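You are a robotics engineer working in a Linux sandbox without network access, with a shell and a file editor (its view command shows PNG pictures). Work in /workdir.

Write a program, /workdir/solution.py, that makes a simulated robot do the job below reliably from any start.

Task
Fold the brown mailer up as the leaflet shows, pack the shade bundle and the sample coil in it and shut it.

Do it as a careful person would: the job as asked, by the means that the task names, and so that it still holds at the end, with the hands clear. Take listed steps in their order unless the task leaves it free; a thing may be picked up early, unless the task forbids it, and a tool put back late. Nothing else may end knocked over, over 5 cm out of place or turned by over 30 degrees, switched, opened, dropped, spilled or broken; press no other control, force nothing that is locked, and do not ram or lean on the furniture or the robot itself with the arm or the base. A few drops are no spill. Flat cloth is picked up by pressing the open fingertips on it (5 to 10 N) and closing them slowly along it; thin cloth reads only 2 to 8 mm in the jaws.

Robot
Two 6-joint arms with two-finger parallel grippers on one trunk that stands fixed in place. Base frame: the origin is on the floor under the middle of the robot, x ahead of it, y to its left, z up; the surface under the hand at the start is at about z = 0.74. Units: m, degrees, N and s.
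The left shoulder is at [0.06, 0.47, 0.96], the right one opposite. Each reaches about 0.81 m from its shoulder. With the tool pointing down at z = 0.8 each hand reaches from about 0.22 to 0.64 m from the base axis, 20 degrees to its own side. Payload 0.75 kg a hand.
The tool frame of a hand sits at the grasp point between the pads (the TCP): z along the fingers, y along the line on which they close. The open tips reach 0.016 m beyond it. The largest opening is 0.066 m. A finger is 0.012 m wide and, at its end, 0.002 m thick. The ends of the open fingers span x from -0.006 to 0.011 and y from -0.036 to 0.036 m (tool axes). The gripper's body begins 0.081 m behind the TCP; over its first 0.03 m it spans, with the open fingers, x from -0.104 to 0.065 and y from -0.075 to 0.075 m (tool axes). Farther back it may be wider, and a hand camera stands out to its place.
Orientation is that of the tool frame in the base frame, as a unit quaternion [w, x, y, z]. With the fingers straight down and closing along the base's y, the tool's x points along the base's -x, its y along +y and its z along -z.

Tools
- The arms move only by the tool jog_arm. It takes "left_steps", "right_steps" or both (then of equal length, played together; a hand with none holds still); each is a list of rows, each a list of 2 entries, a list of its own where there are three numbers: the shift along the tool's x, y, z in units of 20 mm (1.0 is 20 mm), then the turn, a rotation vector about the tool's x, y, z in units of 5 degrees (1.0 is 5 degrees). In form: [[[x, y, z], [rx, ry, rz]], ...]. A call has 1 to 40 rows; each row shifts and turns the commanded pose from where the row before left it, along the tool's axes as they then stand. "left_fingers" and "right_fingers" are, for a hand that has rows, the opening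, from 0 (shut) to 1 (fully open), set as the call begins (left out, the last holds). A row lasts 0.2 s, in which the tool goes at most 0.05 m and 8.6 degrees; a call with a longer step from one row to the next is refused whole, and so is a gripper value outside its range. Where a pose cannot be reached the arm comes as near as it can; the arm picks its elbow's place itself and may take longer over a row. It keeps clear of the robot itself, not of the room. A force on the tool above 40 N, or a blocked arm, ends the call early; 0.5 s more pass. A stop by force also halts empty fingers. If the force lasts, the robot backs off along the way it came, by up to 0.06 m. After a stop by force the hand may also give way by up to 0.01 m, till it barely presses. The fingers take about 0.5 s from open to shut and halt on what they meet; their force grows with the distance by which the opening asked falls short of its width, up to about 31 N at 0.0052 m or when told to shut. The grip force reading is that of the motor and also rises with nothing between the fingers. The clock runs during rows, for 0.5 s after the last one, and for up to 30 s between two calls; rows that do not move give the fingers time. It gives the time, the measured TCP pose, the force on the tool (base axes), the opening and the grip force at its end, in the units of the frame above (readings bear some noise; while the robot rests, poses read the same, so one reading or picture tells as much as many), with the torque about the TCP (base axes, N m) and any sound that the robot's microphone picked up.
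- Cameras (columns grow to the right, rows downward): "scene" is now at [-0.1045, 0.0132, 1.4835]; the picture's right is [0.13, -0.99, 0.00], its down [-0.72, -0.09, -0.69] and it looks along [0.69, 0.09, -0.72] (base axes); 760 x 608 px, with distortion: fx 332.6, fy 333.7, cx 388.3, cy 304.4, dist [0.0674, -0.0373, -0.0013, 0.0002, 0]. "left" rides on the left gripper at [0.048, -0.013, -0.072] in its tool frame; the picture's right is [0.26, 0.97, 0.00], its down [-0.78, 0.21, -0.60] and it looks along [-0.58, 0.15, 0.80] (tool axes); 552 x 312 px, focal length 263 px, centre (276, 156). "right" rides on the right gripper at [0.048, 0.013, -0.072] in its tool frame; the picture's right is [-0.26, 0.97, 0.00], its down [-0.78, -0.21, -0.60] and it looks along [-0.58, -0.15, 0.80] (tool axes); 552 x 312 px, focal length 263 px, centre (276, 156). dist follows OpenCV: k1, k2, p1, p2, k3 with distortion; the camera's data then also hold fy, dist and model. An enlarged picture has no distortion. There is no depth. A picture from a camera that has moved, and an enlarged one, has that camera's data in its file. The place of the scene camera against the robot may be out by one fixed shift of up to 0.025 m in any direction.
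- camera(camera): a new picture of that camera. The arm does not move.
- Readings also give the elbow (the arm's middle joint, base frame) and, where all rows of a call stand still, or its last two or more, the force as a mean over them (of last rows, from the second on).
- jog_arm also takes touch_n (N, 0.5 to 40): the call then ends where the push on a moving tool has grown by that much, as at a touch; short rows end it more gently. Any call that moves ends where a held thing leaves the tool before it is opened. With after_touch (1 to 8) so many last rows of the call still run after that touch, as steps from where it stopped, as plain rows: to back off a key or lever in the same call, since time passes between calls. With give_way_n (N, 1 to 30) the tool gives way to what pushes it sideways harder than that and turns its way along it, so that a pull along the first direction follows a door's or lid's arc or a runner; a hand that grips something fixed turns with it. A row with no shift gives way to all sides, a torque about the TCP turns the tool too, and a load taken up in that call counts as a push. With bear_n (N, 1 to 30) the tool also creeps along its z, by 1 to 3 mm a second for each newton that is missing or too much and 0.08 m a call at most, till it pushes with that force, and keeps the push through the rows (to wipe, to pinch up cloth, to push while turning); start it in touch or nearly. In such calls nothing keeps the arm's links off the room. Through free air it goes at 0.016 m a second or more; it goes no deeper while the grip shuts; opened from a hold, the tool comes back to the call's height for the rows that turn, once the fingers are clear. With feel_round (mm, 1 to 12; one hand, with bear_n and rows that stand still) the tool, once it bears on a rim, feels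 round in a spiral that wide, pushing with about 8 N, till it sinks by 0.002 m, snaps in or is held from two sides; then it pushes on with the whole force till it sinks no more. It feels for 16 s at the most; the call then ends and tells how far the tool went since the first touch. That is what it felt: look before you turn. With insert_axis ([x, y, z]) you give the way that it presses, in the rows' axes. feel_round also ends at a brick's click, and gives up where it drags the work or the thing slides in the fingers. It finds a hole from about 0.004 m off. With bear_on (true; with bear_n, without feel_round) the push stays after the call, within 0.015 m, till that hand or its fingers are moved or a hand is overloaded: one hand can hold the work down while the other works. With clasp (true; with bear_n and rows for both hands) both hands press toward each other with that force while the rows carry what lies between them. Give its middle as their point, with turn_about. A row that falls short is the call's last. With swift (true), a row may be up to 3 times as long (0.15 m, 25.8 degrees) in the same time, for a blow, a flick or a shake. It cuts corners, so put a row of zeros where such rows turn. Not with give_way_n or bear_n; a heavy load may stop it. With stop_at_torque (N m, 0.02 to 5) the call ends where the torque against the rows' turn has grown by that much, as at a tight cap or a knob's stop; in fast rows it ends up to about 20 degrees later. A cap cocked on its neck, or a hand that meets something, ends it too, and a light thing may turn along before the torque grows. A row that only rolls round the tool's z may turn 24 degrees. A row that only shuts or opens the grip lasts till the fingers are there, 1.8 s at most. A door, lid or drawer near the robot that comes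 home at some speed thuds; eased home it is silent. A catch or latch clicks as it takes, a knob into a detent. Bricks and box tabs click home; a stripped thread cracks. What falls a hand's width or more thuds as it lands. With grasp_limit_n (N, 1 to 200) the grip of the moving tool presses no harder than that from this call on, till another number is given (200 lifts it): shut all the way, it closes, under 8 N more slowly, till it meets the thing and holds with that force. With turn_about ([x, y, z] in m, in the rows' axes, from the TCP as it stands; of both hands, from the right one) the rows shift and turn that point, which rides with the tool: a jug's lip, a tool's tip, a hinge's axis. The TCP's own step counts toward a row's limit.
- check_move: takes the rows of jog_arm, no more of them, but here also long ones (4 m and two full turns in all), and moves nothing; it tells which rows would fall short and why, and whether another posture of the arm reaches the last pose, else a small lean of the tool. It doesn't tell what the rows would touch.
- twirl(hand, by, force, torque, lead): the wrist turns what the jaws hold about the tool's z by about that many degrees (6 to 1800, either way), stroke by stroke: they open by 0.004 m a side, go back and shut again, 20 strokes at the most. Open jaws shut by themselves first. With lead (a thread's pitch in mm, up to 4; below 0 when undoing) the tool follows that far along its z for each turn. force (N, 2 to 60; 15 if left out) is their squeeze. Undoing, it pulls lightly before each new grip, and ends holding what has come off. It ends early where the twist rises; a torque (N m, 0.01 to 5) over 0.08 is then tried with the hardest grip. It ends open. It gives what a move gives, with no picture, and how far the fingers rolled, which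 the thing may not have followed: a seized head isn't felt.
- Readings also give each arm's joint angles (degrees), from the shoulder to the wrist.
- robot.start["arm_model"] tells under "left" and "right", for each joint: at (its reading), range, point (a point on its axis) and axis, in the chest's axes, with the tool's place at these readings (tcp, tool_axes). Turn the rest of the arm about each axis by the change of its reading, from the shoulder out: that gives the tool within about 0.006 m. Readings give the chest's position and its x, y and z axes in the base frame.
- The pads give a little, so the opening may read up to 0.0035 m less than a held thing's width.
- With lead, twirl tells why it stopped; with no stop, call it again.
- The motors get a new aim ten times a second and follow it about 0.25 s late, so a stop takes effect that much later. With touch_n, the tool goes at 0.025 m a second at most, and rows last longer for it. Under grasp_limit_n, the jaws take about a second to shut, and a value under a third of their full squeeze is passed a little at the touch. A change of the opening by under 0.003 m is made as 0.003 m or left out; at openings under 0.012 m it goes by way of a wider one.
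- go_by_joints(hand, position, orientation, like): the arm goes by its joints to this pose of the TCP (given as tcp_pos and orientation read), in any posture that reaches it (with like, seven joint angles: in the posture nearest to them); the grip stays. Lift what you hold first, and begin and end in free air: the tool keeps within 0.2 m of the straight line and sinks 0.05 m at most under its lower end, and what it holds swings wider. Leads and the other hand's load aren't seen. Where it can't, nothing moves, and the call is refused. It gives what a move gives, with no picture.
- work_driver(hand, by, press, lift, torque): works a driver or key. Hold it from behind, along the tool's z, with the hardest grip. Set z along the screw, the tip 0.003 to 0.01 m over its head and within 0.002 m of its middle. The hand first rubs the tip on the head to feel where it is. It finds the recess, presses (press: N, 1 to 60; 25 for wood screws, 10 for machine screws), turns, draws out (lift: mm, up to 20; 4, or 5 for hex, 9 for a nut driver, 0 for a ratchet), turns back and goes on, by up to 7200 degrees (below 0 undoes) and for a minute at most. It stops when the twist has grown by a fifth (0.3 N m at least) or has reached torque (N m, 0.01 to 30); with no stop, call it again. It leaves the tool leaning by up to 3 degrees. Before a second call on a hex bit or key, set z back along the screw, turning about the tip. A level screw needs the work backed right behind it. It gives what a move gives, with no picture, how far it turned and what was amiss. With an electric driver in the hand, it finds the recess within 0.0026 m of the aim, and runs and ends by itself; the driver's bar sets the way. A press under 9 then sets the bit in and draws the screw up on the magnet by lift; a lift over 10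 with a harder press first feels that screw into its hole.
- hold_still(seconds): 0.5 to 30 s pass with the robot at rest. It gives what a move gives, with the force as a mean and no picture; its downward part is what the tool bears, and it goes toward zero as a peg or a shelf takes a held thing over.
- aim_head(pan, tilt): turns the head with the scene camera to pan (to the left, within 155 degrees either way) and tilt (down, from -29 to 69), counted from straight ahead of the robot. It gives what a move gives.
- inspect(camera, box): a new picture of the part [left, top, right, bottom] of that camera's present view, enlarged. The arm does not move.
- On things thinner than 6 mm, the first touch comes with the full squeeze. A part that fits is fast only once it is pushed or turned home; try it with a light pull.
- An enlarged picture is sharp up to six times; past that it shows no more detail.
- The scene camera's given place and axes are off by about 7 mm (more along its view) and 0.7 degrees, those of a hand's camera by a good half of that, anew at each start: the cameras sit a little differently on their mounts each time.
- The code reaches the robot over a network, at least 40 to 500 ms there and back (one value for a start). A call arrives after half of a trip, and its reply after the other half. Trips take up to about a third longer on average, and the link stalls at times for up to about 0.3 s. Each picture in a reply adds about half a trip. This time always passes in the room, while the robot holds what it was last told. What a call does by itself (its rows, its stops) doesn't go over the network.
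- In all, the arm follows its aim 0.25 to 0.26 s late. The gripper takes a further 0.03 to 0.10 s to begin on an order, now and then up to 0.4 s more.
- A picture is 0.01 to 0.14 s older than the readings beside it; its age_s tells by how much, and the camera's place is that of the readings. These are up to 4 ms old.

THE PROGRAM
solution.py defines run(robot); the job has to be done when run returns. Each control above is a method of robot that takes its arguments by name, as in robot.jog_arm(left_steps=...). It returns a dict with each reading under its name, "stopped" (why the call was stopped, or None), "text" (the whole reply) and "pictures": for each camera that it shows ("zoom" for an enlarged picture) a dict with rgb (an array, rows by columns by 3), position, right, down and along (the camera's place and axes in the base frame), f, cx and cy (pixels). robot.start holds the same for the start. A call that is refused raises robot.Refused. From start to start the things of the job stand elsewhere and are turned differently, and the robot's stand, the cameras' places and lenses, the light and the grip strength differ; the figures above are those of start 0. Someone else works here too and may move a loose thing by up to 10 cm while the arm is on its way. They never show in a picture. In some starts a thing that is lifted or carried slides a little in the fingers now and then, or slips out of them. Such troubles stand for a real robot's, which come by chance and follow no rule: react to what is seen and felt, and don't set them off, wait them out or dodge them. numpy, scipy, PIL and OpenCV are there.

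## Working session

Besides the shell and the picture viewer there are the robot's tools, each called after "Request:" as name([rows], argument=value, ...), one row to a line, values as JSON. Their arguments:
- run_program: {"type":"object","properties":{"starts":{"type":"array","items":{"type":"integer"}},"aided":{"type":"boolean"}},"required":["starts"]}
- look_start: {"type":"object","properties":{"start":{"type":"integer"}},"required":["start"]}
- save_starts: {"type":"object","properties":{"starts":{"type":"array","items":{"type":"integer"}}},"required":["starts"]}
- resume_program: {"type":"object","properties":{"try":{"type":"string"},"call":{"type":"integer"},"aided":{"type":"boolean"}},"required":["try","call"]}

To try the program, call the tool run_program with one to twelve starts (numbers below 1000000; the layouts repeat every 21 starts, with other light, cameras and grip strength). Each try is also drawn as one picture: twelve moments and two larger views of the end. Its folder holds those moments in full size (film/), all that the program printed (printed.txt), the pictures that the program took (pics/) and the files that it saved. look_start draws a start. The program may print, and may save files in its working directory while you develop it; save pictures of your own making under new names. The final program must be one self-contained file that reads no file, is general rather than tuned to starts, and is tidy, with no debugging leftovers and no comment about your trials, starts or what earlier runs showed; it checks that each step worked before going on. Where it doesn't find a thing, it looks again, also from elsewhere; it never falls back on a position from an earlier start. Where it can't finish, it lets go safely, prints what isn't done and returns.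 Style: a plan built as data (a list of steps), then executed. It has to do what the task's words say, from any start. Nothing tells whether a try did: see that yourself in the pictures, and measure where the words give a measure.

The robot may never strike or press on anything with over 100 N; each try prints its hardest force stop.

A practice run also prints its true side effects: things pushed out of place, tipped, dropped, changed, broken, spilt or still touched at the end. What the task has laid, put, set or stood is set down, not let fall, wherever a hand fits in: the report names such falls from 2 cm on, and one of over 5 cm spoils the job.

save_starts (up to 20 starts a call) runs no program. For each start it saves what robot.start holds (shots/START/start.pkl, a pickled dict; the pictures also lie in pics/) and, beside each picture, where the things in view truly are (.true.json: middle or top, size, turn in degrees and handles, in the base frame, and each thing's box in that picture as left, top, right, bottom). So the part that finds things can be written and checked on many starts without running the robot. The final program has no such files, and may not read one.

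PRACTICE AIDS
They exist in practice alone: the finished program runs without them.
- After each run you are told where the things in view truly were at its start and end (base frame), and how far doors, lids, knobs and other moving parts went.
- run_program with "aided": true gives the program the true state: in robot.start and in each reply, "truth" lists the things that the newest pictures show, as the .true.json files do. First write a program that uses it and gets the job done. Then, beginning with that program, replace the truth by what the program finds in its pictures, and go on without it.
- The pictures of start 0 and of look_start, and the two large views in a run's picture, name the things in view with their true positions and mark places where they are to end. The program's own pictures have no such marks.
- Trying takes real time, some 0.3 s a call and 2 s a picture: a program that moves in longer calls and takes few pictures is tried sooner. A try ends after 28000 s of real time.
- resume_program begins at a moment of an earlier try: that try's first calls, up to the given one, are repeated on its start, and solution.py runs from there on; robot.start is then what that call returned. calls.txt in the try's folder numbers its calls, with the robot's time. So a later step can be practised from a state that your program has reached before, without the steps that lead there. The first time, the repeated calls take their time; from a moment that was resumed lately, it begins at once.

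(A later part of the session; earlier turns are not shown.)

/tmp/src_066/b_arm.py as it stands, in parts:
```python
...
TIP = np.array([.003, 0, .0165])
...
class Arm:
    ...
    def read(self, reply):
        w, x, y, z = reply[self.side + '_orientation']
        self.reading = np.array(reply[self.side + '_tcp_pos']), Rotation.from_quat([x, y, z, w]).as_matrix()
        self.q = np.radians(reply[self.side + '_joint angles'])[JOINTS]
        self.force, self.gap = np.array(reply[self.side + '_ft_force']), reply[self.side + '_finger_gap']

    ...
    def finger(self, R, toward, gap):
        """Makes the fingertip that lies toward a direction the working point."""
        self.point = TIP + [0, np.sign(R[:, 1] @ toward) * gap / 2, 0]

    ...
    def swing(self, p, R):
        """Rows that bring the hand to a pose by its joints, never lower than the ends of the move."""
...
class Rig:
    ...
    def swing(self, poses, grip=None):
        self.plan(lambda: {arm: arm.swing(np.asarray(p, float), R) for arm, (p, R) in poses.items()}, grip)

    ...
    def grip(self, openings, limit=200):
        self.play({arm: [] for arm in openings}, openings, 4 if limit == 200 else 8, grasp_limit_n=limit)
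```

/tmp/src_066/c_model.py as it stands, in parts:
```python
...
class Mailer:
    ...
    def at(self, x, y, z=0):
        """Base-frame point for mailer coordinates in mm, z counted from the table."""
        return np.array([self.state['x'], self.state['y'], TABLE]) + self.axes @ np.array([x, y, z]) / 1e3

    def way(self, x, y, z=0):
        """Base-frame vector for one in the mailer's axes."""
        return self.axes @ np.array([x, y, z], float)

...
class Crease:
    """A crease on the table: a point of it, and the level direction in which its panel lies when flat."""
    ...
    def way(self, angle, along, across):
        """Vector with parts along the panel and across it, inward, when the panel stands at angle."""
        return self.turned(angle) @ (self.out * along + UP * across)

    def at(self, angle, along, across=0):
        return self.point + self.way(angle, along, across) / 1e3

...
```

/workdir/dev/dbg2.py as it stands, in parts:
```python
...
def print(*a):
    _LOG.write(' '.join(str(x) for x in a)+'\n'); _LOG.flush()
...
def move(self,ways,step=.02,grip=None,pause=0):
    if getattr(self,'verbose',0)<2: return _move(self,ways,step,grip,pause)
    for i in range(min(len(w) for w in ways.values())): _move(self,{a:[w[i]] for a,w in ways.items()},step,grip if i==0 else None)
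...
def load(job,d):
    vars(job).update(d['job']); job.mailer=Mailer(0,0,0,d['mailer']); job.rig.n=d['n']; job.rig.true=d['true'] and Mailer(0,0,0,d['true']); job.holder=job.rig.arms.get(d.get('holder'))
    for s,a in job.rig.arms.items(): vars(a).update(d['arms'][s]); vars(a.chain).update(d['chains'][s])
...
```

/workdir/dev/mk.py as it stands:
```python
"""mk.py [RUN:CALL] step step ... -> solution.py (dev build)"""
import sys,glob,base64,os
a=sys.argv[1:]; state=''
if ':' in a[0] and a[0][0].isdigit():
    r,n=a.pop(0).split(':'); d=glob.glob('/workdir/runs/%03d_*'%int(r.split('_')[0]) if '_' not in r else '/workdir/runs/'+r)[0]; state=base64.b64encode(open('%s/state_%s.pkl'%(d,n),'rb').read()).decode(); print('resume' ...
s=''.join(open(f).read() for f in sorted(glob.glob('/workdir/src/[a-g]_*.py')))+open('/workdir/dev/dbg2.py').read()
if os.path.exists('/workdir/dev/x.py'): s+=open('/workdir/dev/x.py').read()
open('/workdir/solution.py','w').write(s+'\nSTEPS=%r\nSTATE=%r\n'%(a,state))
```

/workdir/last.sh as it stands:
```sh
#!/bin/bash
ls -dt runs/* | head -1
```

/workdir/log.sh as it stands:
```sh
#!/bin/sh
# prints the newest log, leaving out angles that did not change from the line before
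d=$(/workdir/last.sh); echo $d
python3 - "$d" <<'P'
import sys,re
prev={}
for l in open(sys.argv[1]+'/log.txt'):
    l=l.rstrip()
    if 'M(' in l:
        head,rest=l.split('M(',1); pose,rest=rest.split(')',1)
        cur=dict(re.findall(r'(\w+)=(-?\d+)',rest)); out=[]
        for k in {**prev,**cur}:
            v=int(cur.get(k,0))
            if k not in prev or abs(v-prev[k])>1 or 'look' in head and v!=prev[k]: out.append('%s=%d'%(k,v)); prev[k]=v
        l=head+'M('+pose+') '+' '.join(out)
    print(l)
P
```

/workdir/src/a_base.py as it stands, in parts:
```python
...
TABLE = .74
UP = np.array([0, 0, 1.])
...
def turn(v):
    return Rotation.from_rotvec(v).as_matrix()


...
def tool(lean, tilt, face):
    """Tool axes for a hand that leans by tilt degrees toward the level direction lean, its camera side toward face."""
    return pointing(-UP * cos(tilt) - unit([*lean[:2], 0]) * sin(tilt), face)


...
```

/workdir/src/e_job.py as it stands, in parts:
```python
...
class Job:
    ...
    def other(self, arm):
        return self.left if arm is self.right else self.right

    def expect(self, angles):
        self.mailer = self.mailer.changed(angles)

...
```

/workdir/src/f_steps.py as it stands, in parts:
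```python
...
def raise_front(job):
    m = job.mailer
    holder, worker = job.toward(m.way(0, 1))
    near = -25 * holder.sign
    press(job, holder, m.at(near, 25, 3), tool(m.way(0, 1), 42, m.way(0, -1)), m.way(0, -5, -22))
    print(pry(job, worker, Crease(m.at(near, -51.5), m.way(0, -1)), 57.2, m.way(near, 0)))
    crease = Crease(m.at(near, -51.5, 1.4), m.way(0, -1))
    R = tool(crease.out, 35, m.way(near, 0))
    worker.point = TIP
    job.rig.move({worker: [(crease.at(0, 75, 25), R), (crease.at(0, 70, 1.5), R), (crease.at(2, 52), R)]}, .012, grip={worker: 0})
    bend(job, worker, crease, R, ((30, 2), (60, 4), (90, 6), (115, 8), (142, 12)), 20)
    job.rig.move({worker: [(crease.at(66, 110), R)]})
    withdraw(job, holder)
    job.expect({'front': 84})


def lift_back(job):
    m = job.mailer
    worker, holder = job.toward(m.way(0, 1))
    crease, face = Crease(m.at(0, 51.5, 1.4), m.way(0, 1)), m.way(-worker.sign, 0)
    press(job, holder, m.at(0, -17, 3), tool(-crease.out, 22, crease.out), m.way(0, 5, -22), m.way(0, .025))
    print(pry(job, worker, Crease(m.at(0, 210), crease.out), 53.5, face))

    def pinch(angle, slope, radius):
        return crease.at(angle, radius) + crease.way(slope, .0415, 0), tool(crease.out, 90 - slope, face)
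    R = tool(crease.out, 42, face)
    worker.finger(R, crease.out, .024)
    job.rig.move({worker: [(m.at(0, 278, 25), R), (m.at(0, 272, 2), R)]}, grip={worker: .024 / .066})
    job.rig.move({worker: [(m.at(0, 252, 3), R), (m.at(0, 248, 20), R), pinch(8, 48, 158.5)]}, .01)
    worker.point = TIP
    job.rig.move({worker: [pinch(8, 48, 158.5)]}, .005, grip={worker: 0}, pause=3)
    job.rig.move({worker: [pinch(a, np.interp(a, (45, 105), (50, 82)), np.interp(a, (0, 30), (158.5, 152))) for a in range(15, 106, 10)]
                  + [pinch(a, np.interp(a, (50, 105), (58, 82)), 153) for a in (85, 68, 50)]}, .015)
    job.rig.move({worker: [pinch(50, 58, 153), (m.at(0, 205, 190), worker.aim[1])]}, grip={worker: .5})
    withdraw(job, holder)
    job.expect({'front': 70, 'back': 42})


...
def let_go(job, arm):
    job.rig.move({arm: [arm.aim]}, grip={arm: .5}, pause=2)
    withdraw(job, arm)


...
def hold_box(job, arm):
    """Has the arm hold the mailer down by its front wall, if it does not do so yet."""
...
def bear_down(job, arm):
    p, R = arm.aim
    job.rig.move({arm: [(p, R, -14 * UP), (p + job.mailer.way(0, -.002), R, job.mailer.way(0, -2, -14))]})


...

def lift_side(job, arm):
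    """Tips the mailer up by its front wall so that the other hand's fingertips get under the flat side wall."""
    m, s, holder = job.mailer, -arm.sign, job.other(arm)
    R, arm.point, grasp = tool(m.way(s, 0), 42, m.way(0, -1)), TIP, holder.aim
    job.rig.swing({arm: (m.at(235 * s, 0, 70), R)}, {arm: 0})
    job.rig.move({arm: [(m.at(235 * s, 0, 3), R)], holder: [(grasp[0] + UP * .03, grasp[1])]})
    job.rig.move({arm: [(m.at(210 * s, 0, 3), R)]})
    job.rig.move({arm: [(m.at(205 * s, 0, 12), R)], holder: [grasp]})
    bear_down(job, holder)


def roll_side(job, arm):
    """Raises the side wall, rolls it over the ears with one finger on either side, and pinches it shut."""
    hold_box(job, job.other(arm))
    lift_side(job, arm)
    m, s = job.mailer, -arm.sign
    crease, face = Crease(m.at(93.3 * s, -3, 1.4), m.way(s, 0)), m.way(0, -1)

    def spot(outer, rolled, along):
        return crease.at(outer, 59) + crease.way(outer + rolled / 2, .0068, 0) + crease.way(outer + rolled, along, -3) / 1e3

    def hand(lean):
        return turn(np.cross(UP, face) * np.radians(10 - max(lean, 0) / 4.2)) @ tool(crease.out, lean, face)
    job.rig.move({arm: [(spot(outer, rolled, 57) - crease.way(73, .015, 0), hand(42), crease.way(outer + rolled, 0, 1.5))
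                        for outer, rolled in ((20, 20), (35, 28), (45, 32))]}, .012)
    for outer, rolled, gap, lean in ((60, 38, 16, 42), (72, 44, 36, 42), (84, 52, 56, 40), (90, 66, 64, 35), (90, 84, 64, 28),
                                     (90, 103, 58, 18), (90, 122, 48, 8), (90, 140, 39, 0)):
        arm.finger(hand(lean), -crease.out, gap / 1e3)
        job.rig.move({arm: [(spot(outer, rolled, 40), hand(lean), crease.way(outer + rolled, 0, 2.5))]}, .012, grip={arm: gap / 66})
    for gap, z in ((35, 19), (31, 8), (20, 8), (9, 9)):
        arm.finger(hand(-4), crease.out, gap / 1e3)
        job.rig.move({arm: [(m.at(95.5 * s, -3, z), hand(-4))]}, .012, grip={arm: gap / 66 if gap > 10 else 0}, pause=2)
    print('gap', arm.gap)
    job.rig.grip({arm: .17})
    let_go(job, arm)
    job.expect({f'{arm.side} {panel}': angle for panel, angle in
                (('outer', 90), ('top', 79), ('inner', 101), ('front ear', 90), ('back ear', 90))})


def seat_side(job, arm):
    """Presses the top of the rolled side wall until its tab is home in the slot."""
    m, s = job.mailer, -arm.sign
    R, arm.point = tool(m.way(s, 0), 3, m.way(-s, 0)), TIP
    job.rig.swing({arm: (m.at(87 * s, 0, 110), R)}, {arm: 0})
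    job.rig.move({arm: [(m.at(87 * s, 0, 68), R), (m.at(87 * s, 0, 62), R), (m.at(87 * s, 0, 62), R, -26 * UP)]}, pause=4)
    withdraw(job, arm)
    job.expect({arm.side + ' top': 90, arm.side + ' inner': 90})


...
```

```bash
cd /workdir; for k in 1 3 4; do echo "#### $k"; cat runs/067_start$k/log.txt | cut -c1-230 | sed 's/  */ /g' | tail -42; done
```

```text
#### 1
[98] look M(355,45,-176.9) F=85 Lfe=-6 Rfe=-6
== 98 lift the back wall
False
[112] look M(353,47,-176.9) F=72 B=40 T=1 Lfe=-5 Rfe=-5
== 112 fold up the back wall
[123] look M(352,49,-176.6) F=71 B=88 Lid=-36 T=1 Lfe=-5 Lbe=-33 Rfe=-5 Rbe=-33
== 123 turn the mailer to face the robot
[132] look M(367,4,-89.4) F=85 B=86 Lid=-37 T=1 Lfe=-5 Lbe=-33 Rfe=-5 Rbe=-33
== 132 fold in the left front ear
[138] look M(364,4,-89.1) F=88 B=84 Lid=-37 T=1 Lfe=-5 Lbe=-33 Rfe=-5 Rbe=-33
[144] look M(362,4,-88.2) F=88 B=84 Lid=-37 T=1 Lfe=88 Lbe=-33 Rfe=-5 Rbe=-33
== 144 fold in the left back ear
[150] look M(361,4,-87.9) F=88 B=78 Lid=-37 T=1 Lfe=71 Lbe=92 Rfe=-5 Rbe=-33
== 150 fold in the right front ear
[154] look M(361,4,-87.9) F=85 B=78 Lid=-37 T=1 Lfe=71 Lbe=92 Rfe=-5 Rbe=-33
[160] look M(362,5,-87.2) F=89 B=79 Lid=-37 T=1 Lfe=71 Lbe=92 Rfe=-5 Rbe=-33
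[166] look M(360,5,-87.5) F=88 B=79 Lid=-37 T=1 Lfe=71 Lbe=92 Rfe=88 Rbe=-33
== 166 fold in the right back ear
[172] look M(359,5,-87.9) F=89 B=78 Lid=-37 T=1 Lfe=71 Lbe=92 Rfe=70 Rbe=89
== 172 set the back wall upright
[177] look M(360,7,-85.7) F=88 B=89 Lid=-37 T=1 Lfe=71 Lbe=92 Rfe=70 Rbe=89 Rw=1
== 177 roll the right side wall over
gap 0.0087
[200] look M(359,7,-86.6) F=88 B=86 Lid=-37 T=1 Lfe=71 Lbe=92 Rfe=90 Rbe=90 Ro=90 Rt=70 Ri=108 Rw=1
== 200 lock the right side wall
[205] look M(359,7,-86.3) F=88 B=86 Lid=-37 T=1 Lfe=71 Lbe=92 Rfe=89 Rbe=89 Ro=90 Rt=70 Ri=107 Rw=1
== 205 lock the right side wall
[210] look M(358,6,-86.6) F=88 B=86 Lid=-37 T=1 Lfe=71 Lbe=92 Rfe=89 Rbe=89 Ro=90 Rt=70 Ri=106 Rw=1
== 210 lock the right side wall
[215] look M(358,6,-87.0) F=88 B=86 Lid=-37 T=1 Lfe=71 Lbe=92 Rfe=88 Rbe=86 Ro=50 Rt=50 Ri=64 Rw=1
== 215 roll the right side wall over
 [230] stopped in row 3 (right hand): the force on the tool passed its limit at 43 N (the readings are from after the stop); the commanded pose is now the measured one
py", line 271, in move
 self.plan(make, grip, pause)
 ~~~~~~~~~^^^^^^^^^^^^^^^^^^^
 File "solution.py", line 259, in plan
 self.play(rows, grip or {}, pause)
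 ~~~~~~~~~^^^^^^^^^^^^^^^^^^^^^^^^^
 File "solution.py", line 248, in play
 raise Trouble(f'a move was stopped: {stopped}')
<run_path>.Trouble: a move was stopped: stopped in row 3 (right hand): the force on the tool passed its limit at 43 N (the readings are from after the stop); the commanded pose is now the measured one

#### 3
[83] look M(374,48,173.0) 
== 83 lay the blank crosswise
[87] look M(371,49,174.0) 
== 87 lay the blank crosswise
[91] look M(369,49,176.0) 
== 91 fold up the front wall
False
[105] look M(371,50,176.0) F=84
== 105 lift the back wall
True
[119] look M(369,51,176.0) F=69 B=42 T=2
== 119 fold up the back wall
[130] look M(369,52,176.0) F=67 B=90 Lid=-38 T=2 Lbe=-39 Rbe=-39
== 130 turn the mailer to face the robot
[139] look M(365,6,-90.3) F=84 B=86 Lid=-38 T=2 Lbe=-39 Rbe=-39
== 139 fold in the left front ear
[145] look M(361,7,-90.3) F=90 B=86 Lid=-38 T=2 Lbe=-39 Rbe=-39
[151] look M(358,7,-89.4) F=89 B=86 Lid=-38 T=2 Lfe=87 Lbe=-39 Rbe=-39
== 151 fold in the left back ear
[157] look M(357,6,-89.7) F=90 B=80 Lid=-38 T=2 Lfe=69 Lbe=89 Rbe=-39
== 157 fold in the left front ear
[163] look M(356,6,-89.1) F=90 B=80 Lid=-38 T=2 Lfe=90 Lbe=89 Rbe=-39
== 163 fold in the right front ear
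[167] look M(356,6,-89.1) F=84 B=80 Lid=-38 T=2 Lfe=90 Lbe=89 Rbe=-39
[173] look M(353,6,-89.1) F=89 B=80 Lid=-38 T=2 Lfe=90 Lbe=89 Rbe=-38
[179] look M(351,6,-90.3) F=88 B=80 Lid=-38 T=2 Lfe=90 Lbe=89 Rfe=90 Rbe=-38
== 179 fold in the right back ear
[185] look M(349,7,-89.4) F=88 B=82 Lid=-38 T=2 Lfe=90 Lbe=89 Rfe=72 Rbe=90
== 185 set the back wall upright
[190] look M(349,8,-89.1) F=89 B=90 Lid=-38 T=2 Lfe=90 Lbe=89 Rfe=72 Rbe=90
== 190 roll the right side wall over
 [193] stopped in row 2 (right hand): the force on the tool passed its limit at 40 N (the readings are from after the stop); the commanded pose is now the measured one
py", line 271, in move
 self.plan(make, grip, pause)
 ~~~~~~~~~^^^^^^^^^^^^^^^^^^^
 File "solution.py", line 259, in plan
 self.play(rows, grip or {}, pause)
 ~~~~~~~~~^^^^^^^^^^^^^^^^^^^^^^^^^
 File "solution.py", line 248, in play
 raise Trouble(f'a move was stopped: {stopped}')
<run_path>.Trouble: a move was stopped: stopped in row 2 (right hand): the force on the tool passed its limit at 40 N (the readings are from after the stop); the commanded pose is now the measured one

#### 4
[146] look M(355,-2,-88.5) F=89 B=77 Lid=-35 T=1 Lfe=94 Lbe=90 Rfe=-3 Rbe=-29
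== 146 fold in the right front ear
[150] look M(355,-2,-88.5) F=85 B=77 Lid=-35 T=1 Lfe=94 Lbe=90 Rfe=-3 Rbe=-29
[156] look M(354,-1,-87.8) F=89 B=77 Lid=-35 T=1 Lfe=94 Lbe=90 Rfe=-3 Rbe=-29
[162] look M(351,-1,-89.1) F=88 B=77 Lid=-35 T=1 Lfe=94 Lbe=90 Rfe=88 Rbe=-29
== 162 fold in the right back ear
[168] look M(350,-1,-89.1) F=89 B=78 Lid=-35 T=1 Lfe=94 Lbe=90 Rfe=70 Rbe=88
== 168 fold in the right front ear
[174] look M(349,-1,-89.7) F=89 B=78 Lid=-35 T=1 Lfe=94 Lbe=90 Rfe=93 Rbe=88
== 174 set the back wall upright
[179] look M(350,1,-87.5) F=89 B=88 Lid=-36 T=1 Lfe=94 Lbe=90 Rfe=93 Rbe=88 Rw=2
== 179 roll the right side wall over
 [196] stopped in row 3 (right hand): the held thing left the tool; the commanded pose is now the measured one
gap 0.0084
[205] look M(352,2,-86.9) F=88 B=84 Lid=-36 T=1 Lfe=94 Lbe=90 Rfe=89 Rbe=89 Ro=90 Rt=76 Ri=103 Rw=1
== 205 lock the right side wall
 [207] heard: click
[210] look M(352,2,-87.0) F=88 B=88 Lid=-36 T=1 Lfe=94 Lbe=90 Rfe=89 Rbe=89 Ro=90 Rt=88 Ri=91 Rw=1
== 210 roll the left side wall over
[214] look M(352,2,-87.2) F=88 B=88 Lid=-36 T=1 Lfe=94 Lbe=90 Rfe=89 Rbe=89 Ro=90 Rt=88 Ri=91 Rw=1
[220] look M(351,2,-86.9 t1) F=89 B=88 Lid=-36 T=1 Lfe=94 Lbe=90 Rfe=89 Rbe=89 Ro=90 Rt=88 Ri=91 Rw=1
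 [237] stopped in row 3 (left hand): the held thing left the tool; the commanded pose is now the measured one
gap 0.0084
[246] look M(347,0,-87.0) F=89 B=88 Lid=-36 T=1 Lfe=90 Lbe=90 Lo=90 Lt=70 Li=108 Rfe=89 Rbe=89 Ro=90 Rt=88 Ri=91 Rw=1
== 246 lock the left side wall
[251] look M(346,0,-87.0) F=89 B=89 Lid=-36 T=1 Lfe=90 Lbe=89 Lo=90 Lt=70 Li=107 Rfe=89 Rbe=89 Ro=90 Rt=88 Ri=91 Rw=1
== 251 lock the left side wall
[256] look M(346,0,-87.0) F=89 B=89 Lid=-36 T=1 Lfe=89 Lbe=89 Lo=90 Lt=70 Li=106 Rfe=89 Rbe=89 Ro=90 Rt=88 Ri=91 Rw=1
== 256 lock the left side wall
[261] look M(346,0,-87.0) F=89 B=89 Lid=-36 T=1 Lfe=89 Lbe=89 Lo=90 Lt=71 Li=64 Rfe=89 Rbe=89 Ro=90 Rt=88 Ri=91 Rw=1
== 261 roll the left side wall over
 [276] stopped in row 3 (left hand): the force on the tool passed its limit at 44 N (the readings are from after the stop); the commanded pose is now the measured one
.py", line 271, in move
 self.plan(make, grip, pause)
 ~~~~~~~~~^^^^^^^^^^^^^^^^^^^
 File "solution.py", line 259, in plan
 self.play(rows, grip or {}, pause)
 ~~~~~~~~~^^^^^^^^^^^^^^^^^^^^^^^^^
 File "solution.py", line 248, in play
 raise Trouble(f'a move was stopped: {stopped}')
<run_path>.Trouble: a move was stopped: stopped in row 3 (left hand): the force on the tool passed its limit at 44 N (the readings are from after the stop); the commanded pose is now the measured one
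```

```bash
cd /workdir; cat dev/x.py; python3 dev/mk.py 067_start4:210 'roll_side(job,job.left)!'; python3 - <<'P'
import json,glob
d=json.load(open('/workdir/shots/4/pics/000_scene.true.json'))
for t in (d if isinstance(d,list) else d['things']):
    if 'left' in t['name'] and 'wall' in t['name'] or t['name']=='brown mailer': print(t)
P
```

```text
def tipzoom(job,arm,w=70):
    c=job.rig.call('camera',camera=arm.side)['pictures'][arm.side]; p,R=arm.reading; u,v=project(c,(p+R@arm.point)[None])[0]
    job.rig.call('inspect',camera=arm.side,box=[int(u-w/2),int(v-w*.4),int(u+w/2),int(v+w*.4)])
def look(job): job.look()
def park(job): job.park()

def overfold(job):
    m = job.mailer
    holder, worker = job.toward(m.way(0, 1))
    near = -25 * holder.sign
    press(job, holder, m.at(near, 40, 3), tool(m.way(0, 1), 42, m.way(0, -1)), m.way(0, -5, -22))
    crease = Crease(m.at(near, -51.5,1.4), m.way(0, -1))
    R = tool(crease.out, 35, m.way(near, 0))
    worker.point = TIP
    job.rig.swing({worker:(crease.at(60,110),R)},{worker:0})
    job.rig.move({worker: [(crease.at(55, 48), R)]})
    def down(top,f): return [(crease.at(90, 45,-2), R, crease.way(90, 0, 2)), (crease.at(115, 47,-2), R, crease.way(115, 0, 6)), (crease.at(top, 48, -2), R, crease.way(top, 0, f))]
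    up=[(crease.at(115, 47), R), (crease.at(62, 48,-5), R)]
    job.rig.move({worker: down(137,10)}, .01, pause=2); job.rig.move({worker: up},pause=3)
    job.rig.move({worker: down(137,10)}, .01, pause=2); job.rig.call('hold_still',seconds=30); job.rig.move({worker:[]} if 0 else {worker:[(*worker.aim,worker.push)]}); job.rig.move({worker: up},pause=3)
    job.rig.call('hold_still',seconds=30); job.rig.move({worker:[worker.aim]})
    job.rig.move({worker: (down(137,10)+up)*5},.02,pause=3)
    job.rig.call('hold_still',seconds=30); job.rig.move({worker:[worker.aim]})
resume runs/067_start4 210
{'name': 'brown mailer', 'centre': [0.382, -0.009, 0.741], 'size': [0.186, 0.103, 0.003], 'yaw': -58.0, 'tilt': 0, 'foot_top_z': [0.74, 0.743], 'box': [389, 261, 469, 313]}
{'name': 'brown mailer left inner wall', 'centre': [0.283, 0.151, 0.741], 'handles': [[0.272, 0.169, 0.741]], 'moves': 'turns', 'axis': [0.85, 0.53, 0.0], 'pivot': [0.298, 0.127, 0.741], 'now': -0.0, 'shut_open': [90.0, 0.0], 'box': [347, 290, 380, 327]}
{'name': 'brown mailer left wall top', 'centre': [0.3, 0.124, 0.741], 'moves': 'turns', 'axis': [0.85, 0.53, 0.0], 'pivot': [0.302, 0.121, 0.741], 'now': -0.0, 'shut_open': [90.0, 0.0], 'box': [367, 290, 382, 321]}
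{'name': 'brown mailer left outer wall', 'centre': [0.317, 0.096, 0.741], 'moves': 'turns', 'axis': [0.85, 0.53, 0.0], 'pivot': [0.333, 0.071, 0.741], 'now': -0.0, 'shut_open': [90.0, 0.0], 'box': [368, 282, 405, 322]}
```

Request:
resume_program(try="runs/067_start4", call=210, aided=true)

```text
start 4: the program ran to its end; ended at 604 s after 34 calls; force stops 0; side effects: mailer front is still touched; picture: runs/068_start4/film.png
truly, at the start (base frame, m): brown mailer middle [0.382, -0.009, 0.741], turned -58.0 degrees; shade bundle middle [0.287, -0.243, 0.748], turned 109.0 degrees; brown mailer inside top [0.385, -0.007, 0.743], turned -58.0 degrees; sample coil middle [0.445, 0.433, 0.749], turned -172.0 degrees; brown mailer left back ear middle [0.391, 0.129, 0.741], turned to 0.0 degrees (shut 90.0, open 0.0); brown mailer left inner wall middle [0.283, 0.151, 0.741], turned to -0.0 degrees (shut 90.0, open 0.0); brown mailer left wall top middle [0.3, 0.124, 0.741], turned to -0.0 degrees (shut 90.0, open 0.0); brown mailer left lid wing middle [0.464, 0.164, 0.741], turned to 0.0 degrees (shut 90.0, open 0.0); brown mailer left outer wall middle [0.317, 0.096, 0.741], turned to -0.0 degrees (shut 90.0, open 0.0); brown mailer back wall middle [0.451, 0.034, 0.741], turned to -0.0 degrees (shut 90.0, open 0.0); brown mailer left front ear middle [0.255, 0.045, 0.741], turned to -0.0 degrees (shut 90.0, open 0.0); brown mailer front wall middle [0.313, -0.051, 0.741], turned to 0.0 degrees (shut 90.0, open 0.0); brown mailer lid middle [0.519, 0.076, 0.741], turned to -0.0 degrees (shut 90.0, open 0.0); brown mailer right front ear middle [0.373, -0.146, 0.741], turned to -0.0 degrees (shut 90.0, open 0.0); brown mailer tuck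 flap middle [0.583, 0.115, 0.741], turned to -0.0 degrees (shut 90.0, open 0.0); brown mailer right outer wall middle [0.447, -0.113, 0.741], turned to -0.0 degrees (shut 90.0, open 0.0)
truly, at the end (base frame, m): brown mailer middle [0.346, -0.001, 0.742], turned -87.0 degrees; shade bundle middle [0.526, -0.303, 0.748], turned 110.0 degrees; brown mailer inside top [0.35, -0.001, 0.743], turned -87.0 degrees; sample coil middle [0.445, 0.433, 0.749], turned -172.0 degrees; brown mailer front wall middle [0.294, -0.004, 0.771], turned to 88.5 degrees (shut 90.0, open 0.0); brown mailer right inner wall middle [0.351, -0.087, 0.772], turned to 91.0 degrees (shut 90.0, open 0.0); brown mailer right wall top middle [0.351, -0.091, 0.801], turned to 88.3 degrees (shut 90.0, open 0.0); brown mailer right outer wall middle [0.351, -0.095, 0.771], turned to 89.5 degrees (shut 90.0, open 0.0); brown mailer right back ear middle [0.381, -0.09, 0.77], turned to 89.4 degrees (shut 90.0, open 0.0); brown mailer left wall top middle [0.342, 0.089, 0.801], turned to 77.7 degrees (shut 90.0, open 0.0); brown mailer left lid wing middle [0.424, 0.106, 0.841], turned to 0.1 degrees (shut 90.0, open 0.0); brown mailer back wall middle [0.399, 0.001, 0.771], turned to 88.5 degrees (shut 90.0, open 0.0); brown mailer left inner wall middle [0.342, 0.085, 0.773], turned to 101.5 degrees (shut 90.0, open 0.0); brown mailer left outer wall middle [0.342, 0.092, 0.771], turned to 89.6 degrees (shut 90.0, open 0.0); brown mailer left front ear middle [0.312, 0.087, 0.77], turned to 89.5 degrees (shut 90.0, open 0.0); brown mailer left back ear middle [0.372, 0.09, 0.77], turned to 89.5 degrees (shut 90.0, open 0.0)
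truly, parts that move: brown mailer left back ear turns from 90 (shut) to 0 (open) degrees: 0 at the start, -53.5 to 160 on the way, 89.5 at the end; brown mailer left inner wall turns from 90 (shut) to 0 (open) degrees: -0 at the start, -0 to 111.7 on the way, 101.5 at the end; brown mailer left wall top turns from 90 (shut) to 0 (open) degrees: -0 at the start, -0 to 99.1 on the way, 77.7 at the end; brown mailer left lid wing turns from 90 (shut) to 0 (open) degrees: 0 at the start, 0 to 0.1 on the way, 0.1 at the end; brown mailer left outer wall turns from 90 (shut) to 0 (open) degrees: -0 at the start, -0 to 90.4 on the way, 89.6 at the end; brown mailer back wall turns from 90 (shut) to 0 (open) degrees: -0 at the start, -0 to 153.4 on the way, 88.5 at the end; brown mailer left front ear turns from 90 (shut) to 0 (open) degrees: -0 at the start, -15.7 to 161 on the way, 89.5 at the end; brown mailer front wall turns from 90 (shut) to 0 (open) degrees: 0 at the start, 0 to 142.1 on the way, 88.5 at the end
```

```bash
cd /workdir; ./log.sh
```

```text
runs/068_start4
== roll_side(job,job.left)
[211] l [-37 -52 39] e[2 0 1] F[ 2 1 -4] M(352,2,-87.2) F=88 B=88 Lid=-36 T=1 Lfe=94 Lbe=90 Rfe=89 Rbe=89 Ro=90 Rt=88 Ri=91 Rw=1
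[212] l [-66 -51 131] e[ 0 0 -1] F[ 0 0 -4] M(352,2,-87.0) 
[213] l [-328 -7 229] e[ 1 0 -1] F[ 3 3 -1] M(352,2,-87.2) 
[214] look M(352,2,-87.2) 
[215] r [ 61 -54 128] e[ 0 -1 0] F[ 4 -2 1] M(352,2,-87.0) 
[216] r [ 42 -53 39] e[0 0 1] F[ 2 -2 3] M(352,2,-87.2) 
[217] r [ 41 -51 38] e[-1 0 1] F[ 3 -2 2] M(351,2,-87.5) 
[218] r [ 41 -51 38] e[-1 0 0] F[ 2 -3 2] M(351,2,-87.6) 
[219] r [ 41 -51 38] e[-1 0 0] F[-5 5 8] M(350,1,-87.6) 
[220] look M(350,1,-87.6) F=89
[221] l [-235 1 70] e[ 0 -1 0] F[1 1 3] M(349,1,-87.2) 
[222] l [-235 2 4] e[0 0 1] F[-1 -2 3] r [ 41 -51 66] e[ 0 -1 -2] F[-1 0 -5] M(349,1,-87.2 t1) 
[223] l [-210 2 4] e[0 0 1] F[-2 -2 2] M(349,1,-87.2 t1) 
[224] l [-208 2 11] e[-1 0 -1] F[-1 0 -4] r [ 41 -51 39] e[2 2 1] F[0 1 3] M(351,-1,-86.9) Lo=10 Lt=6 Li=5
[225] r [ 41 -51 38] e[2 4 0] F[-1 5 11] M(351,-1,-87.2 t1) 
[226] l [-151 -2 90] e[0 0 0] F[-2 0 -4] M(350,-1,-86.9 t1) Lo=47 Lt=16 Li=9
[227] l [-121 -1 104] e[2 0 4] F[-6 -3 6] M(349,-1,-86.9) Lo=67 Lt=14 Li=6
[228] l [-97 -3 102] e[ 1 -2 0] F[-5 -3 2] M(349,-1,-86.9) Lo=83 Lt=11 Li=4
[229] l [-72 -2 97] e[ 0 -1 1] F[-4 -4 2] M(349,-1,-86.9) Lo=90 Lt=20 Li=12
[230] l [-57 -2 87] e[ 0 -1 2] F[-4 -3 4] M(349,-1,-86.9) Lt=42 Li=14
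[231] l [-51 -2 74] e[0 0 1] F[-3 -2 3] M(349,-1,-86.9) Lt=62
[232] l [-50 -1 59] e[0 0 0] F[-4 -2 3] M(349,-1,-86.9) Lt=84 Li=12
[233] l [-55 0 47] e[-1 1 2] F[-4 -1 4] M(349,-1,-86.9) Lo=85 Lt=86 Li=32
[234] l [-62 0 34] e[-1 2 0] F[-3 -2 2] M(349,-1,-86.9) Lfe=89 Lo=88 Lt=98 Li=41
[235] l [-95 -1 21] e[2 1 2] F[-4 -2 4] M(349,-1,-87.2) Li=51
[236] l [-96 0 10] e[2 1 2] F[ 0 -1 3] M(349,-1,-87.2) Lo=90 Li=59
  [237] stopped in row 3 (left hand): the held thing left the tool; the commanded pose is now the measured one
[237] l [-95 0 11] e[2 1 3] F[2 0 1] M(349,-1,-87.2) Lt=75 Li=95
[240] l [-95 0 11] e[2 1 3] F[ 7 3 -2] M(348,-1,-87.2) Lt=78 Li=91
[241] l [-95 0 10] e[4 0 1] F[8 3 1] M(347,-2,-87.6) Lt=68 Li=112
gap 0.0084
[242] l [-94 0 10] e[4 0 1] F[-2 -2 0] M(347,-1,-87.2) Lt=76 Li=103
[243] l [-92 1 11] e[5 0 2] F[2 0 0] M(347,-1,-87.2) 
[244] l [-95 -7 139] e[-1 1 0] F[ 1 1 -3] M(346,-1,-87.2) Lt=78
   saved 244
```

```bash
cd /workdir; python3 dev/mk.py 067_start3:190 'lift_side(job,job.right)!!' 'snap(job,200)'
```

```text
resume runs/067_start3 190
```

Request:
resume_program(try="runs/067_start3", call=190, aided=true)

```text
start 3: the program ran to its end; ended at 536 s after 7 calls; force stops 0; side effects: mailer front is still touched; mailer right inner is still touched; picture: runs/069_start3/film.png
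truly, at the start (base frame, m): brown mailer middle [0.486, -0.029, 0.741], turned 126.0 degrees; shade bundle middle [0.402, -0.304, 0.748], turned 145.0 degrees; brown mailer inside top [0.483, -0.031, 0.743], turned 126.0 degrees; sample coil middle [0.43, 0.284, 0.749], turned 172.0 degrees; brown mailer right inner wall middle [0.376, 0.124, 0.741], turned to -0.0 degrees (shut 90.0, open 0.0); brown mailer right wall top middle [0.395, 0.098, 0.741], turned to -0.0 degrees (shut 90.0, open 0.0); brown mailer right outer wall middle [0.414, 0.071, 0.741], turned to -0.0 degrees (shut 90.0, open 0.0); brown mailer right back ear middle [0.356, 0.016, 0.741], turned to 0.0 degrees (shut 90.0, open 0.0); brown mailer right front ear middle [0.485, 0.109, 0.741], turned to -0.0 degrees (shut 90.0, open 0.0); brown mailer right lid wing middle [0.295, -0.039, 0.741], turned to 0.0 degrees (shut 90.0, open 0.0); brown mailer lid middle [0.356, -0.122, 0.741], turned to -0.0 degrees (shut 90.0, open 0.0); brown mailer tuck flap middle [0.294, -0.167, 0.741], turned to -0.0 degrees (shut 90.0, open 0.0); brown mailer back wall middle [0.42, -0.076, 0.741], turned to -0.0 degrees (shut 90.0, open 0.0); brown mailer left lid wing middle [0.416, -0.207, 0.741], turned to 0.0 degrees (shut 90.0, open 0.0); brown mailer front wall middle [0.551, 0.018, 0.741], turned to 0.0 degrees (shut 90.0, open 0.0); brown mailer left back ear middle [0.487, -0.167, 0.741], turned to 0.0 degrees (shut 90.0, open 0.0)
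truly, at the end (base frame, m): brown mailer middle [0.353, 0.009, 0.741], turned -89.0 degrees; shade bundle middle [0.529, -0.309, 0.748], turned 146.0 degrees; brown mailer inside top [0.357, 0.01, 0.743], turned -89.0 degrees; sample coil middle [0.5, 0.282, 0.749], turned 172.0 degrees; brown mailer right inner wall middle [0.355, -0.176, 0.758], turned to 6.6 degrees (shut 90.0, open 0.0); brown mailer left front ear middle [0.323, 0.099, 0.77], turned to 90.2 degrees (shut 90.0, open 0.0); brown mailer front wall middle [0.301, 0.009, 0.771], turned to 88.8 degrees (shut 90.0, open 0.0); brown mailer right wall top middle [0.355, -0.146, 0.748], turned to 7.0 degrees (shut 90.0, open 0.0); brown mailer left back ear middle [0.384, 0.1, 0.771], turned to 88.7 degrees (shut 90.0, open 0.0); brown mailer right outer wall middle [0.354, -0.113, 0.744], turned to 5.4 degrees (shut 90.0, open 0.0); brown mailer left outer wall middle [0.352, 0.132, 0.742], turned to 0.8 degrees (shut 90.0, open 0.0); brown mailer back wall middle [0.407, 0.01, 0.771], turned to 86.0 degrees (shut 90.0, open 0.0); brown mailer left wall top middle [0.352, 0.165, 0.742], turned to -0.0 degrees (shut 90.0, open 0.0); brown mailer right front ear middle [0.323, -0.088, 0.77], turned to 71.8 degrees (shut 90.0, open 0.0); brown mailer right back ear middle [0.385, -0.08, 0.771], turned to 90.0 degrees (shut 90.0, open 0.0); brown mailer left inner wall middle [0.352, 0.197, 0.743], turned to -0.0 degrees (shut 90.0, open 0.0)
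truly, parts that move: brown mailer right inner wall turns from 90 (shut) to 0 (open) degrees: -0 at the start, -0 to 6.6 on the way, 6.6 at the end; brown mailer right wall top turns from 90 (shut) to 0 (open) degrees: -0 at the start, -0 to 7 on the way, 7 at the end; brown mailer right outer wall turns from 90 (shut) to 0 (open) degrees: -0 at the start, -0 to 5.4 on the way, 5.4 at the end; brown mailer right back ear turns from 90 (shut) to 0 (open) degrees: 0 at the start, -68.5 to 159.4 on the way, 90 at the end; brown mailer right front ear turns from 90 (shut) to 0 (open) degrees: -0 at the start, -12.5 to 160.7 on the way, 71.8 at the end; brown mailer right lid wing turns from 90 (shut) to 0 (open) degrees: 0 at the start, -1.5 to 0.8 on the way, 0.8 at the end; brown mailer lid turns from 90 (shut) to 0 (open) degrees: -0 at the start, -71.2 to 8.2 on the way, -38.5 at the end; brown mailer tuck flap turns from 90 (shut) to 0 (open) degrees: -0 at the start, -0 to 31.8 on the way, 1.5 at the end
```

```bash
cd /workdir; ./log.sh | cut -c1-250; ls runs/067_start3/film
```

```text
runs/069_start3
== lift_side(job,job.right)
[191] r [234 0 68] e[-1 0 -2] F[0 1 3] M(349,8,-89.1) F=89 B=90 Lid=-38 T=2 Lfe=90 Lbe=89 Rfe=72 Rbe=90
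[192] l [-44 -49 68] e[-3 0 0] F[-1 -1 -3] r [234 -2 1] e[ 0 1 -2] F[ 3 -5 7] M(351,7,-88.8 t15) F=75 B=87
[193] r [221 7 1] e[12 10 -2] F[ 7 -4 3] M(351,7,-88.8 t15) 
[194] l [-42 -49 41] e[-5 2 3] F[-6 -1 8] r [212 5 7] e[ 5 6 -5] F[ 5 1 -3] M(353,10,-89.7) F=90 Ro=5 Rt=7 Ri=6
[195] l [-43 -49 41] e[-5 2 3] F[-2 -1 14] M(353,9,-89.7) 
[196] l [-44 -50 41] e[-5 3 3] F[-1 4 11] M(353,9,-89.7) 
   saved 196
== snap(job,200)
   saved 197
00_0s.png
01_17s.png
02_45s.png
03_70s.png
04_94s.png
05_121s.png
06_146s.png
07_196s.png
08_261s.png
09_326s.png
10_429s.png
11_533s.png
```

```bash
cd /workdir; python3 - <<'P'
s=open('src/f_steps.py').read()
a=s.index('def lift_side'); b=s.index('def seat_side')
new='''def lift_side(job, arm):
    """Tips the mailer up by its front wall so that the other hand's fingertips get under the flat side wall."""
    m, s, holder = job.mailer, -arm.sign, job.other(arm)
    R, arm.point, grasp = tool(m.way(s, 0), 42, m.way(0, -1)), TIP, holder.aim
    job.rig.swing({arm: (m.at(238 * s, -12, 70), R)}, {arm: 0})
    job.rig.move({arm: [(m.at(238 * s, -12, 7), R)], holder: [(grasp[0] + UP * .036, grasp[1])]})
    job.rig.move({arm: [(m.at(210 * s, -12, 7), R)]}, .01)
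    job.rig.move({arm: [(m.at(204 * s, -6, 16), R)], holder: [grasp]})
    bear_down(job, holder)


def roll_side(job, arm):
    """Raises the side wall, rolls it over the ears with one finger on either side, and wipes its tab into the slot."""
    hold_box(job, job.other(arm))
    m, s = job.mailer, -arm.sign
    crease, face = Crease(m.at(93.3 * s, -3, 1.4), m.way(s, 0)), m.way(0, -1)
    outer, rolled = m[arm.side + ' outer'], m[arm.side + ' top'] + m[arm.side + ' inner']

    def spot(outer, rolled, along):
        return crease.at(outer, 59) + crease.way(outer + rolled / 2, .0068, 0) + crease.way(outer + rolled, along, -3) / 1e3

    def hand(lean):
        return turn(np.cross(UP, face) * np.radians(10 - max(lean, 0) / 4.2)) @ tool(crease.out, lean, face)
    stages = [(60, 38, 16, 42), (72, 44, 36, 42), (84, 52, 56, 40), (90, 66, 64, 35), (90, 84, 64, 28), (90, 103, 58, 18),
              (90, 122, 48, 8), (90, 140, 39, 0)]
    if outer + rolled > 235:
        stages = []
        arm.finger(hand(-4), crease.out, .039)
        job.rig.swing({arm: (m.at(100 * s, -3, 85), hand(-4))}, {arm: .6})
    elif rolled > 50:
        stages = stages[4:]
        arm.finger(hand(38), crease.out, .064)
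        job.rig.swing({arm: (crease.at(outer, 85, -25) + UP * .05, hand(38))}, {arm: .97})
        job.rig.move({arm: [(crease.at(outer, 70, -22), hand(38)), (crease.at(outer, 48, -5), hand(38)), (crease.at(80, 46, -2), hand(33))]})
    else:
        if spot(outer, rolled, 57)[2] < TABLE + .022:
            lift_side(job, arm)
        else:
            arm.point, under = TIP, spot(outer, rolled, 57) - crease.way(73, .015, 0)
            job.rig.swing({arm: (under + crease.out * .04 + UP * .04, hand(42))}, {arm: 0})
            job.rig.move({arm: [(under + crease.out * .03, hand(42)), (under, hand(42))]})
        job.rig.move({arm: [(spot(a, b, 57) - crease.way(73, .015, 0), hand(42), crease.way(a + b, 0, 1.5))
                            for a, b in ((20, 20), (35, 28), (45, 32)) if a + b > min(outer + rolled, 70)]}, .012)
    for outer, rolled, gap, lean in stages:
        arm.finger(hand(lean), -crease.out, gap / 1e3)
        job.rig.move({arm: [(spot(outer, rolled, 40), hand(lean), crease.way(outer + rolled, 0, 2.5))]}, .012, grip={arm: gap / 66})
    for gap, z in ((35, 19), (31, 10), (20, 10), (9, 12)):
        arm.finger(hand(-4), crease.out, gap / 1e3)
        job.rig.move({arm: [(m.at(95.5 * s, -3, z), hand(-4))]}, .012, grip={arm: gap / 66 if gap > 10 else 0}, pause=2)
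    print('gap', arm.gap)
    job.rig.grip({arm: 0}, 9)
    job.rig.move({arm: [(m.at(95.5 * s, -3, 8), hand(-4), -14 * UP)]}, .003, pause=3)
    job.rig.grip({arm: .17})
    let_go(job, arm)
    job.expect({f'{arm.side} {panel}': angle for panel, angle in
                (('outer', 90), ('top', 79), ('inner', 101), ('front ear', 90), ('back ear', 90))})


'''
s=s[:a]+new+s[b:]
s=s.replace("(crease.at(0, 70, 1.5), R), (crease.at(2, 52), R)]}","(crease.at(0, 70, 4), R), (crease.at(4, 52), R)]}")
s=s.replace("(m.at(0, 272, 2), R)]}","(m.at(0, 272, 4.5), R)]}").replace("(m.at(0, 252, 3), R)","(m.at(0, 252, 5), R)")
open('src/f_steps.py','w').write(s)
P
python3 dev/mk.py 067_start1:200 'roll_side(job,job.right)!' 'seat_side(job,job.right)!'
```

```text
resume runs/067_start1 200
```

Request:
resume_program(try="runs/067_start1", call=200, aided=true)

```text
start 1: the program ran to its end; ended at 624 s after 13 calls; force stops 0; side effects: mailer front is still touched; picture: runs/070_start1/film.png
truly, at the start (base frame, m): brown mailer middle [0.38, 0.037, 0.741], turned -148.0 degrees; shade bundle middle [0.279, -0.205, 0.748], turned 177.0 degrees; brown mailer inside top [0.383, 0.034, 0.743], turned -148.0 degrees; sample coil middle [0.384, 0.309, 0.749], turned 29.0 degrees; brown mailer right lid wing middle [0.379, -0.154, 0.741], turned to 0.0 degrees (shut 90.0, open 0.0); brown mailer right back ear middle [0.328, -0.09, 0.741], turned to 0.0 degrees (shut 90.0, open 0.0); brown mailer left front ear middle [0.433, 0.165, 0.741], turned to -0.0 degrees (shut 90.0, open 0.0); brown mailer lid middle [0.467, -0.098, 0.741], turned to -0.0 degrees (shut 90.0, open 0.0); brown mailer front wall middle [0.337, 0.105, 0.741], turned to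 0.0 degrees (shut 90.0, open 0.0); brown mailer tuck flap middle [0.507, -0.162, 0.741], turned to -0.0 degrees (shut 90.0, open 0.0); brown mailer back wall middle [0.424, -0.031, 0.741], turned to -0.0 degrees (shut 90.0, open 0.0); brown mailer left outer wall middle [0.484, 0.103, 0.741], turned to -0.0 degrees (shut 90.0, open 0.0); brown mailer right outer wall middle [0.277, -0.029, 0.741], turned to -0.0 degrees (shut 90.0, open 0.0); brown mailer left wall top middle [0.512, 0.121, 0.741], turned to -0.0 degrees (shut 90.0, open 0.0); brown mailer right wall top middle [0.249, -0.047, 0.741], turned to -0.0 degrees (shut 90.0, open 0.0); brown mailer right inner wall middle [0.222, -0.064, 0.741], turned to 0.0 degrees (shut 90.0, open 0.0)
truly, at the end (base frame, m): brown mailer middle [0.357, 0.006, 0.742], turned -87.0 degrees; shade bundle middle [0.532, -0.306, 0.748], turned 178.0 degrees; brown mailer inside top [0.361, 0.006, 0.743], turned -87.0 degrees; sample coil middle [0.5, 0.313, 0.749], turned 29.0 degrees; brown mailer left front ear middle [0.321, 0.101, 0.77], turned to 70.9 degrees (shut 90.0, open 0.0); brown mailer front wall middle [0.305, 0.003, 0.771], turned to 88.9 degrees (shut 90.0, open 0.0); brown mailer left back ear middle [0.382, 0.096, 0.77], turned to 91.8 degrees (shut 90.0, open 0.0); brown mailer right wall top middle [0.361, -0.084, 0.801], turned to 88.1 degrees (shut 90.0, open 0.0); brown mailer left outer wall middle [0.351, 0.128, 0.742], turned to 0.6 degrees (shut 90.0, open 0.0); brown mailer right lid wing middle [0.446, -0.094, 0.84], turned to 1.3 degrees (shut 90.0, open 0.0); brown mailer back wall middle [0.409, 0.008, 0.771], turned to 88.4 degrees (shut 90.0, open 0.0); brown mailer left wall top middle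 [0.349, 0.161, 0.742], turned to -0.0 degrees (shut 90.0, open 0.0); brown mailer right inner wall middle [0.361, -0.081, 0.772], turned to 91.2 degrees (shut 90.0, open 0.0); brown mailer right outer wall middle [0.361, -0.088, 0.771], turned to 89.5 degrees (shut 90.0, open 0.0); brown mailer right back ear middle [0.391, -0.083, 0.77], turned to 89.4 degrees (shut 90.0, open 0.0); brown mailer right front ear middle [0.332, -0.086, 0.77], turned to 89.4 degrees (shut 90.0, open 0.0)
truly, parts that move: brown mailer right lid wing turns from 90 (shut) to 0 (open) degrees: 0 at the start, 0 to 1.4 on the way, 1.3 at the end; brown mailer right back ear turns from 90 (shut) to 0 (open) degrees: 0 at the start, -60 to 157.3 on the way, 89.4 at the end; brown mailer left front ear turns from 90 (shut) to 0 (open) degrees: -0 at the start, -17 to 155 on the way, 70.9 at the end; brown mailer lid turns from 90 (shut) to 0 (open) degrees: -0 at the start, -70 to 8.7 on the way, -37.1 at the end; brown mailer front wall turns from 90 (shut) to 0 (open) degrees: 0 at the start, 0 to 142.5 on the way, 88.9 at the end; brown mailer tuck flap turns from 90 (shut) to 0 (open) degrees: -0 at the start, -0 to 21.1 on the way, 1.3 at the end; brown mailer back wall turns from 90 (shut) to 0 (open) degrees: -0 at the start, -0 to 155.3 on the way, 88.4 at the end; brown mailer left outer wall turns from 90 (shut) to 0 (open) degrees: -0 at the start, -0 to 0.8 on the way, 0.6 at the end
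```

```bash
cd /workdir; ./log.sh | cut -c1-250
```

```text
runs/070_start1
== roll_side(job,job.right)
[201] r [99 -6 86] e[-1 -3 1] F[ 5 -4 1] M(359,7,-86.6) F=88 B=86 Lid=-37 T=1 Lfe=71 Lbe=92 Rfe=90 Rbe=90 Ro=90 Rt=70 Ri=108 Rw=1
[202] r [95 -6 19] e[ 0 -3 0] F[0 0 3] M(359,7,-86.6) 
[203] r [95 -5 13] e[ 0 -1 3] F[-1 1 3] M(359,7,-86.6) Ro=88 Ri=88
[204] r [95 -4 11] e[-1 -1 1] F[-7 4 -4] M(359,7,-86.3) Rt=76 Ri=94
[205] r [93 -4 11] e[-1 -2 -1] F[-8 5 -3] M(358,6,-86.6) Ro=90 Rt=69 Ri=111
gap 0.0087
[206] r [94 -4 11] e[-1 -3 -1] F[-7 4 -3] M(358,6,-86.9) 
[207] r [94 -4 10] e[ 0 -3 2] F[-1 -1 11] M(358,6,-87.2) Rt=79 Ri=101
  [208] heard: click
[208] r [95 -6 5] e[ 1 -6 -3] F[0 0 6] M(357,6,-87.2) B=88
[209] r [95 0 9] e[0 0 1] F[ 1 0 -3] M(357,6,-87.2) Ri=99
[210] r [ 91 -13 139] e[ 0 -4 0] F[ 0 0 -4] M(357,6,-86.9) 
   saved 210
== seat_side(job,job.right)
[211] r [ 84 3 112] e[-2 0 2] F[ 1 -2 -1] M(357,6,-86.9) 
[212] r [86 1 62] e[ 0 -1 0] F[-6 5 16] M(357,6,-86.9) Rt=88 Ri=91
[213] r [ 89 3 140] e[1 0 0] F[ 0 0 -3] M(357,6,-87.2) 
   saved 213
```

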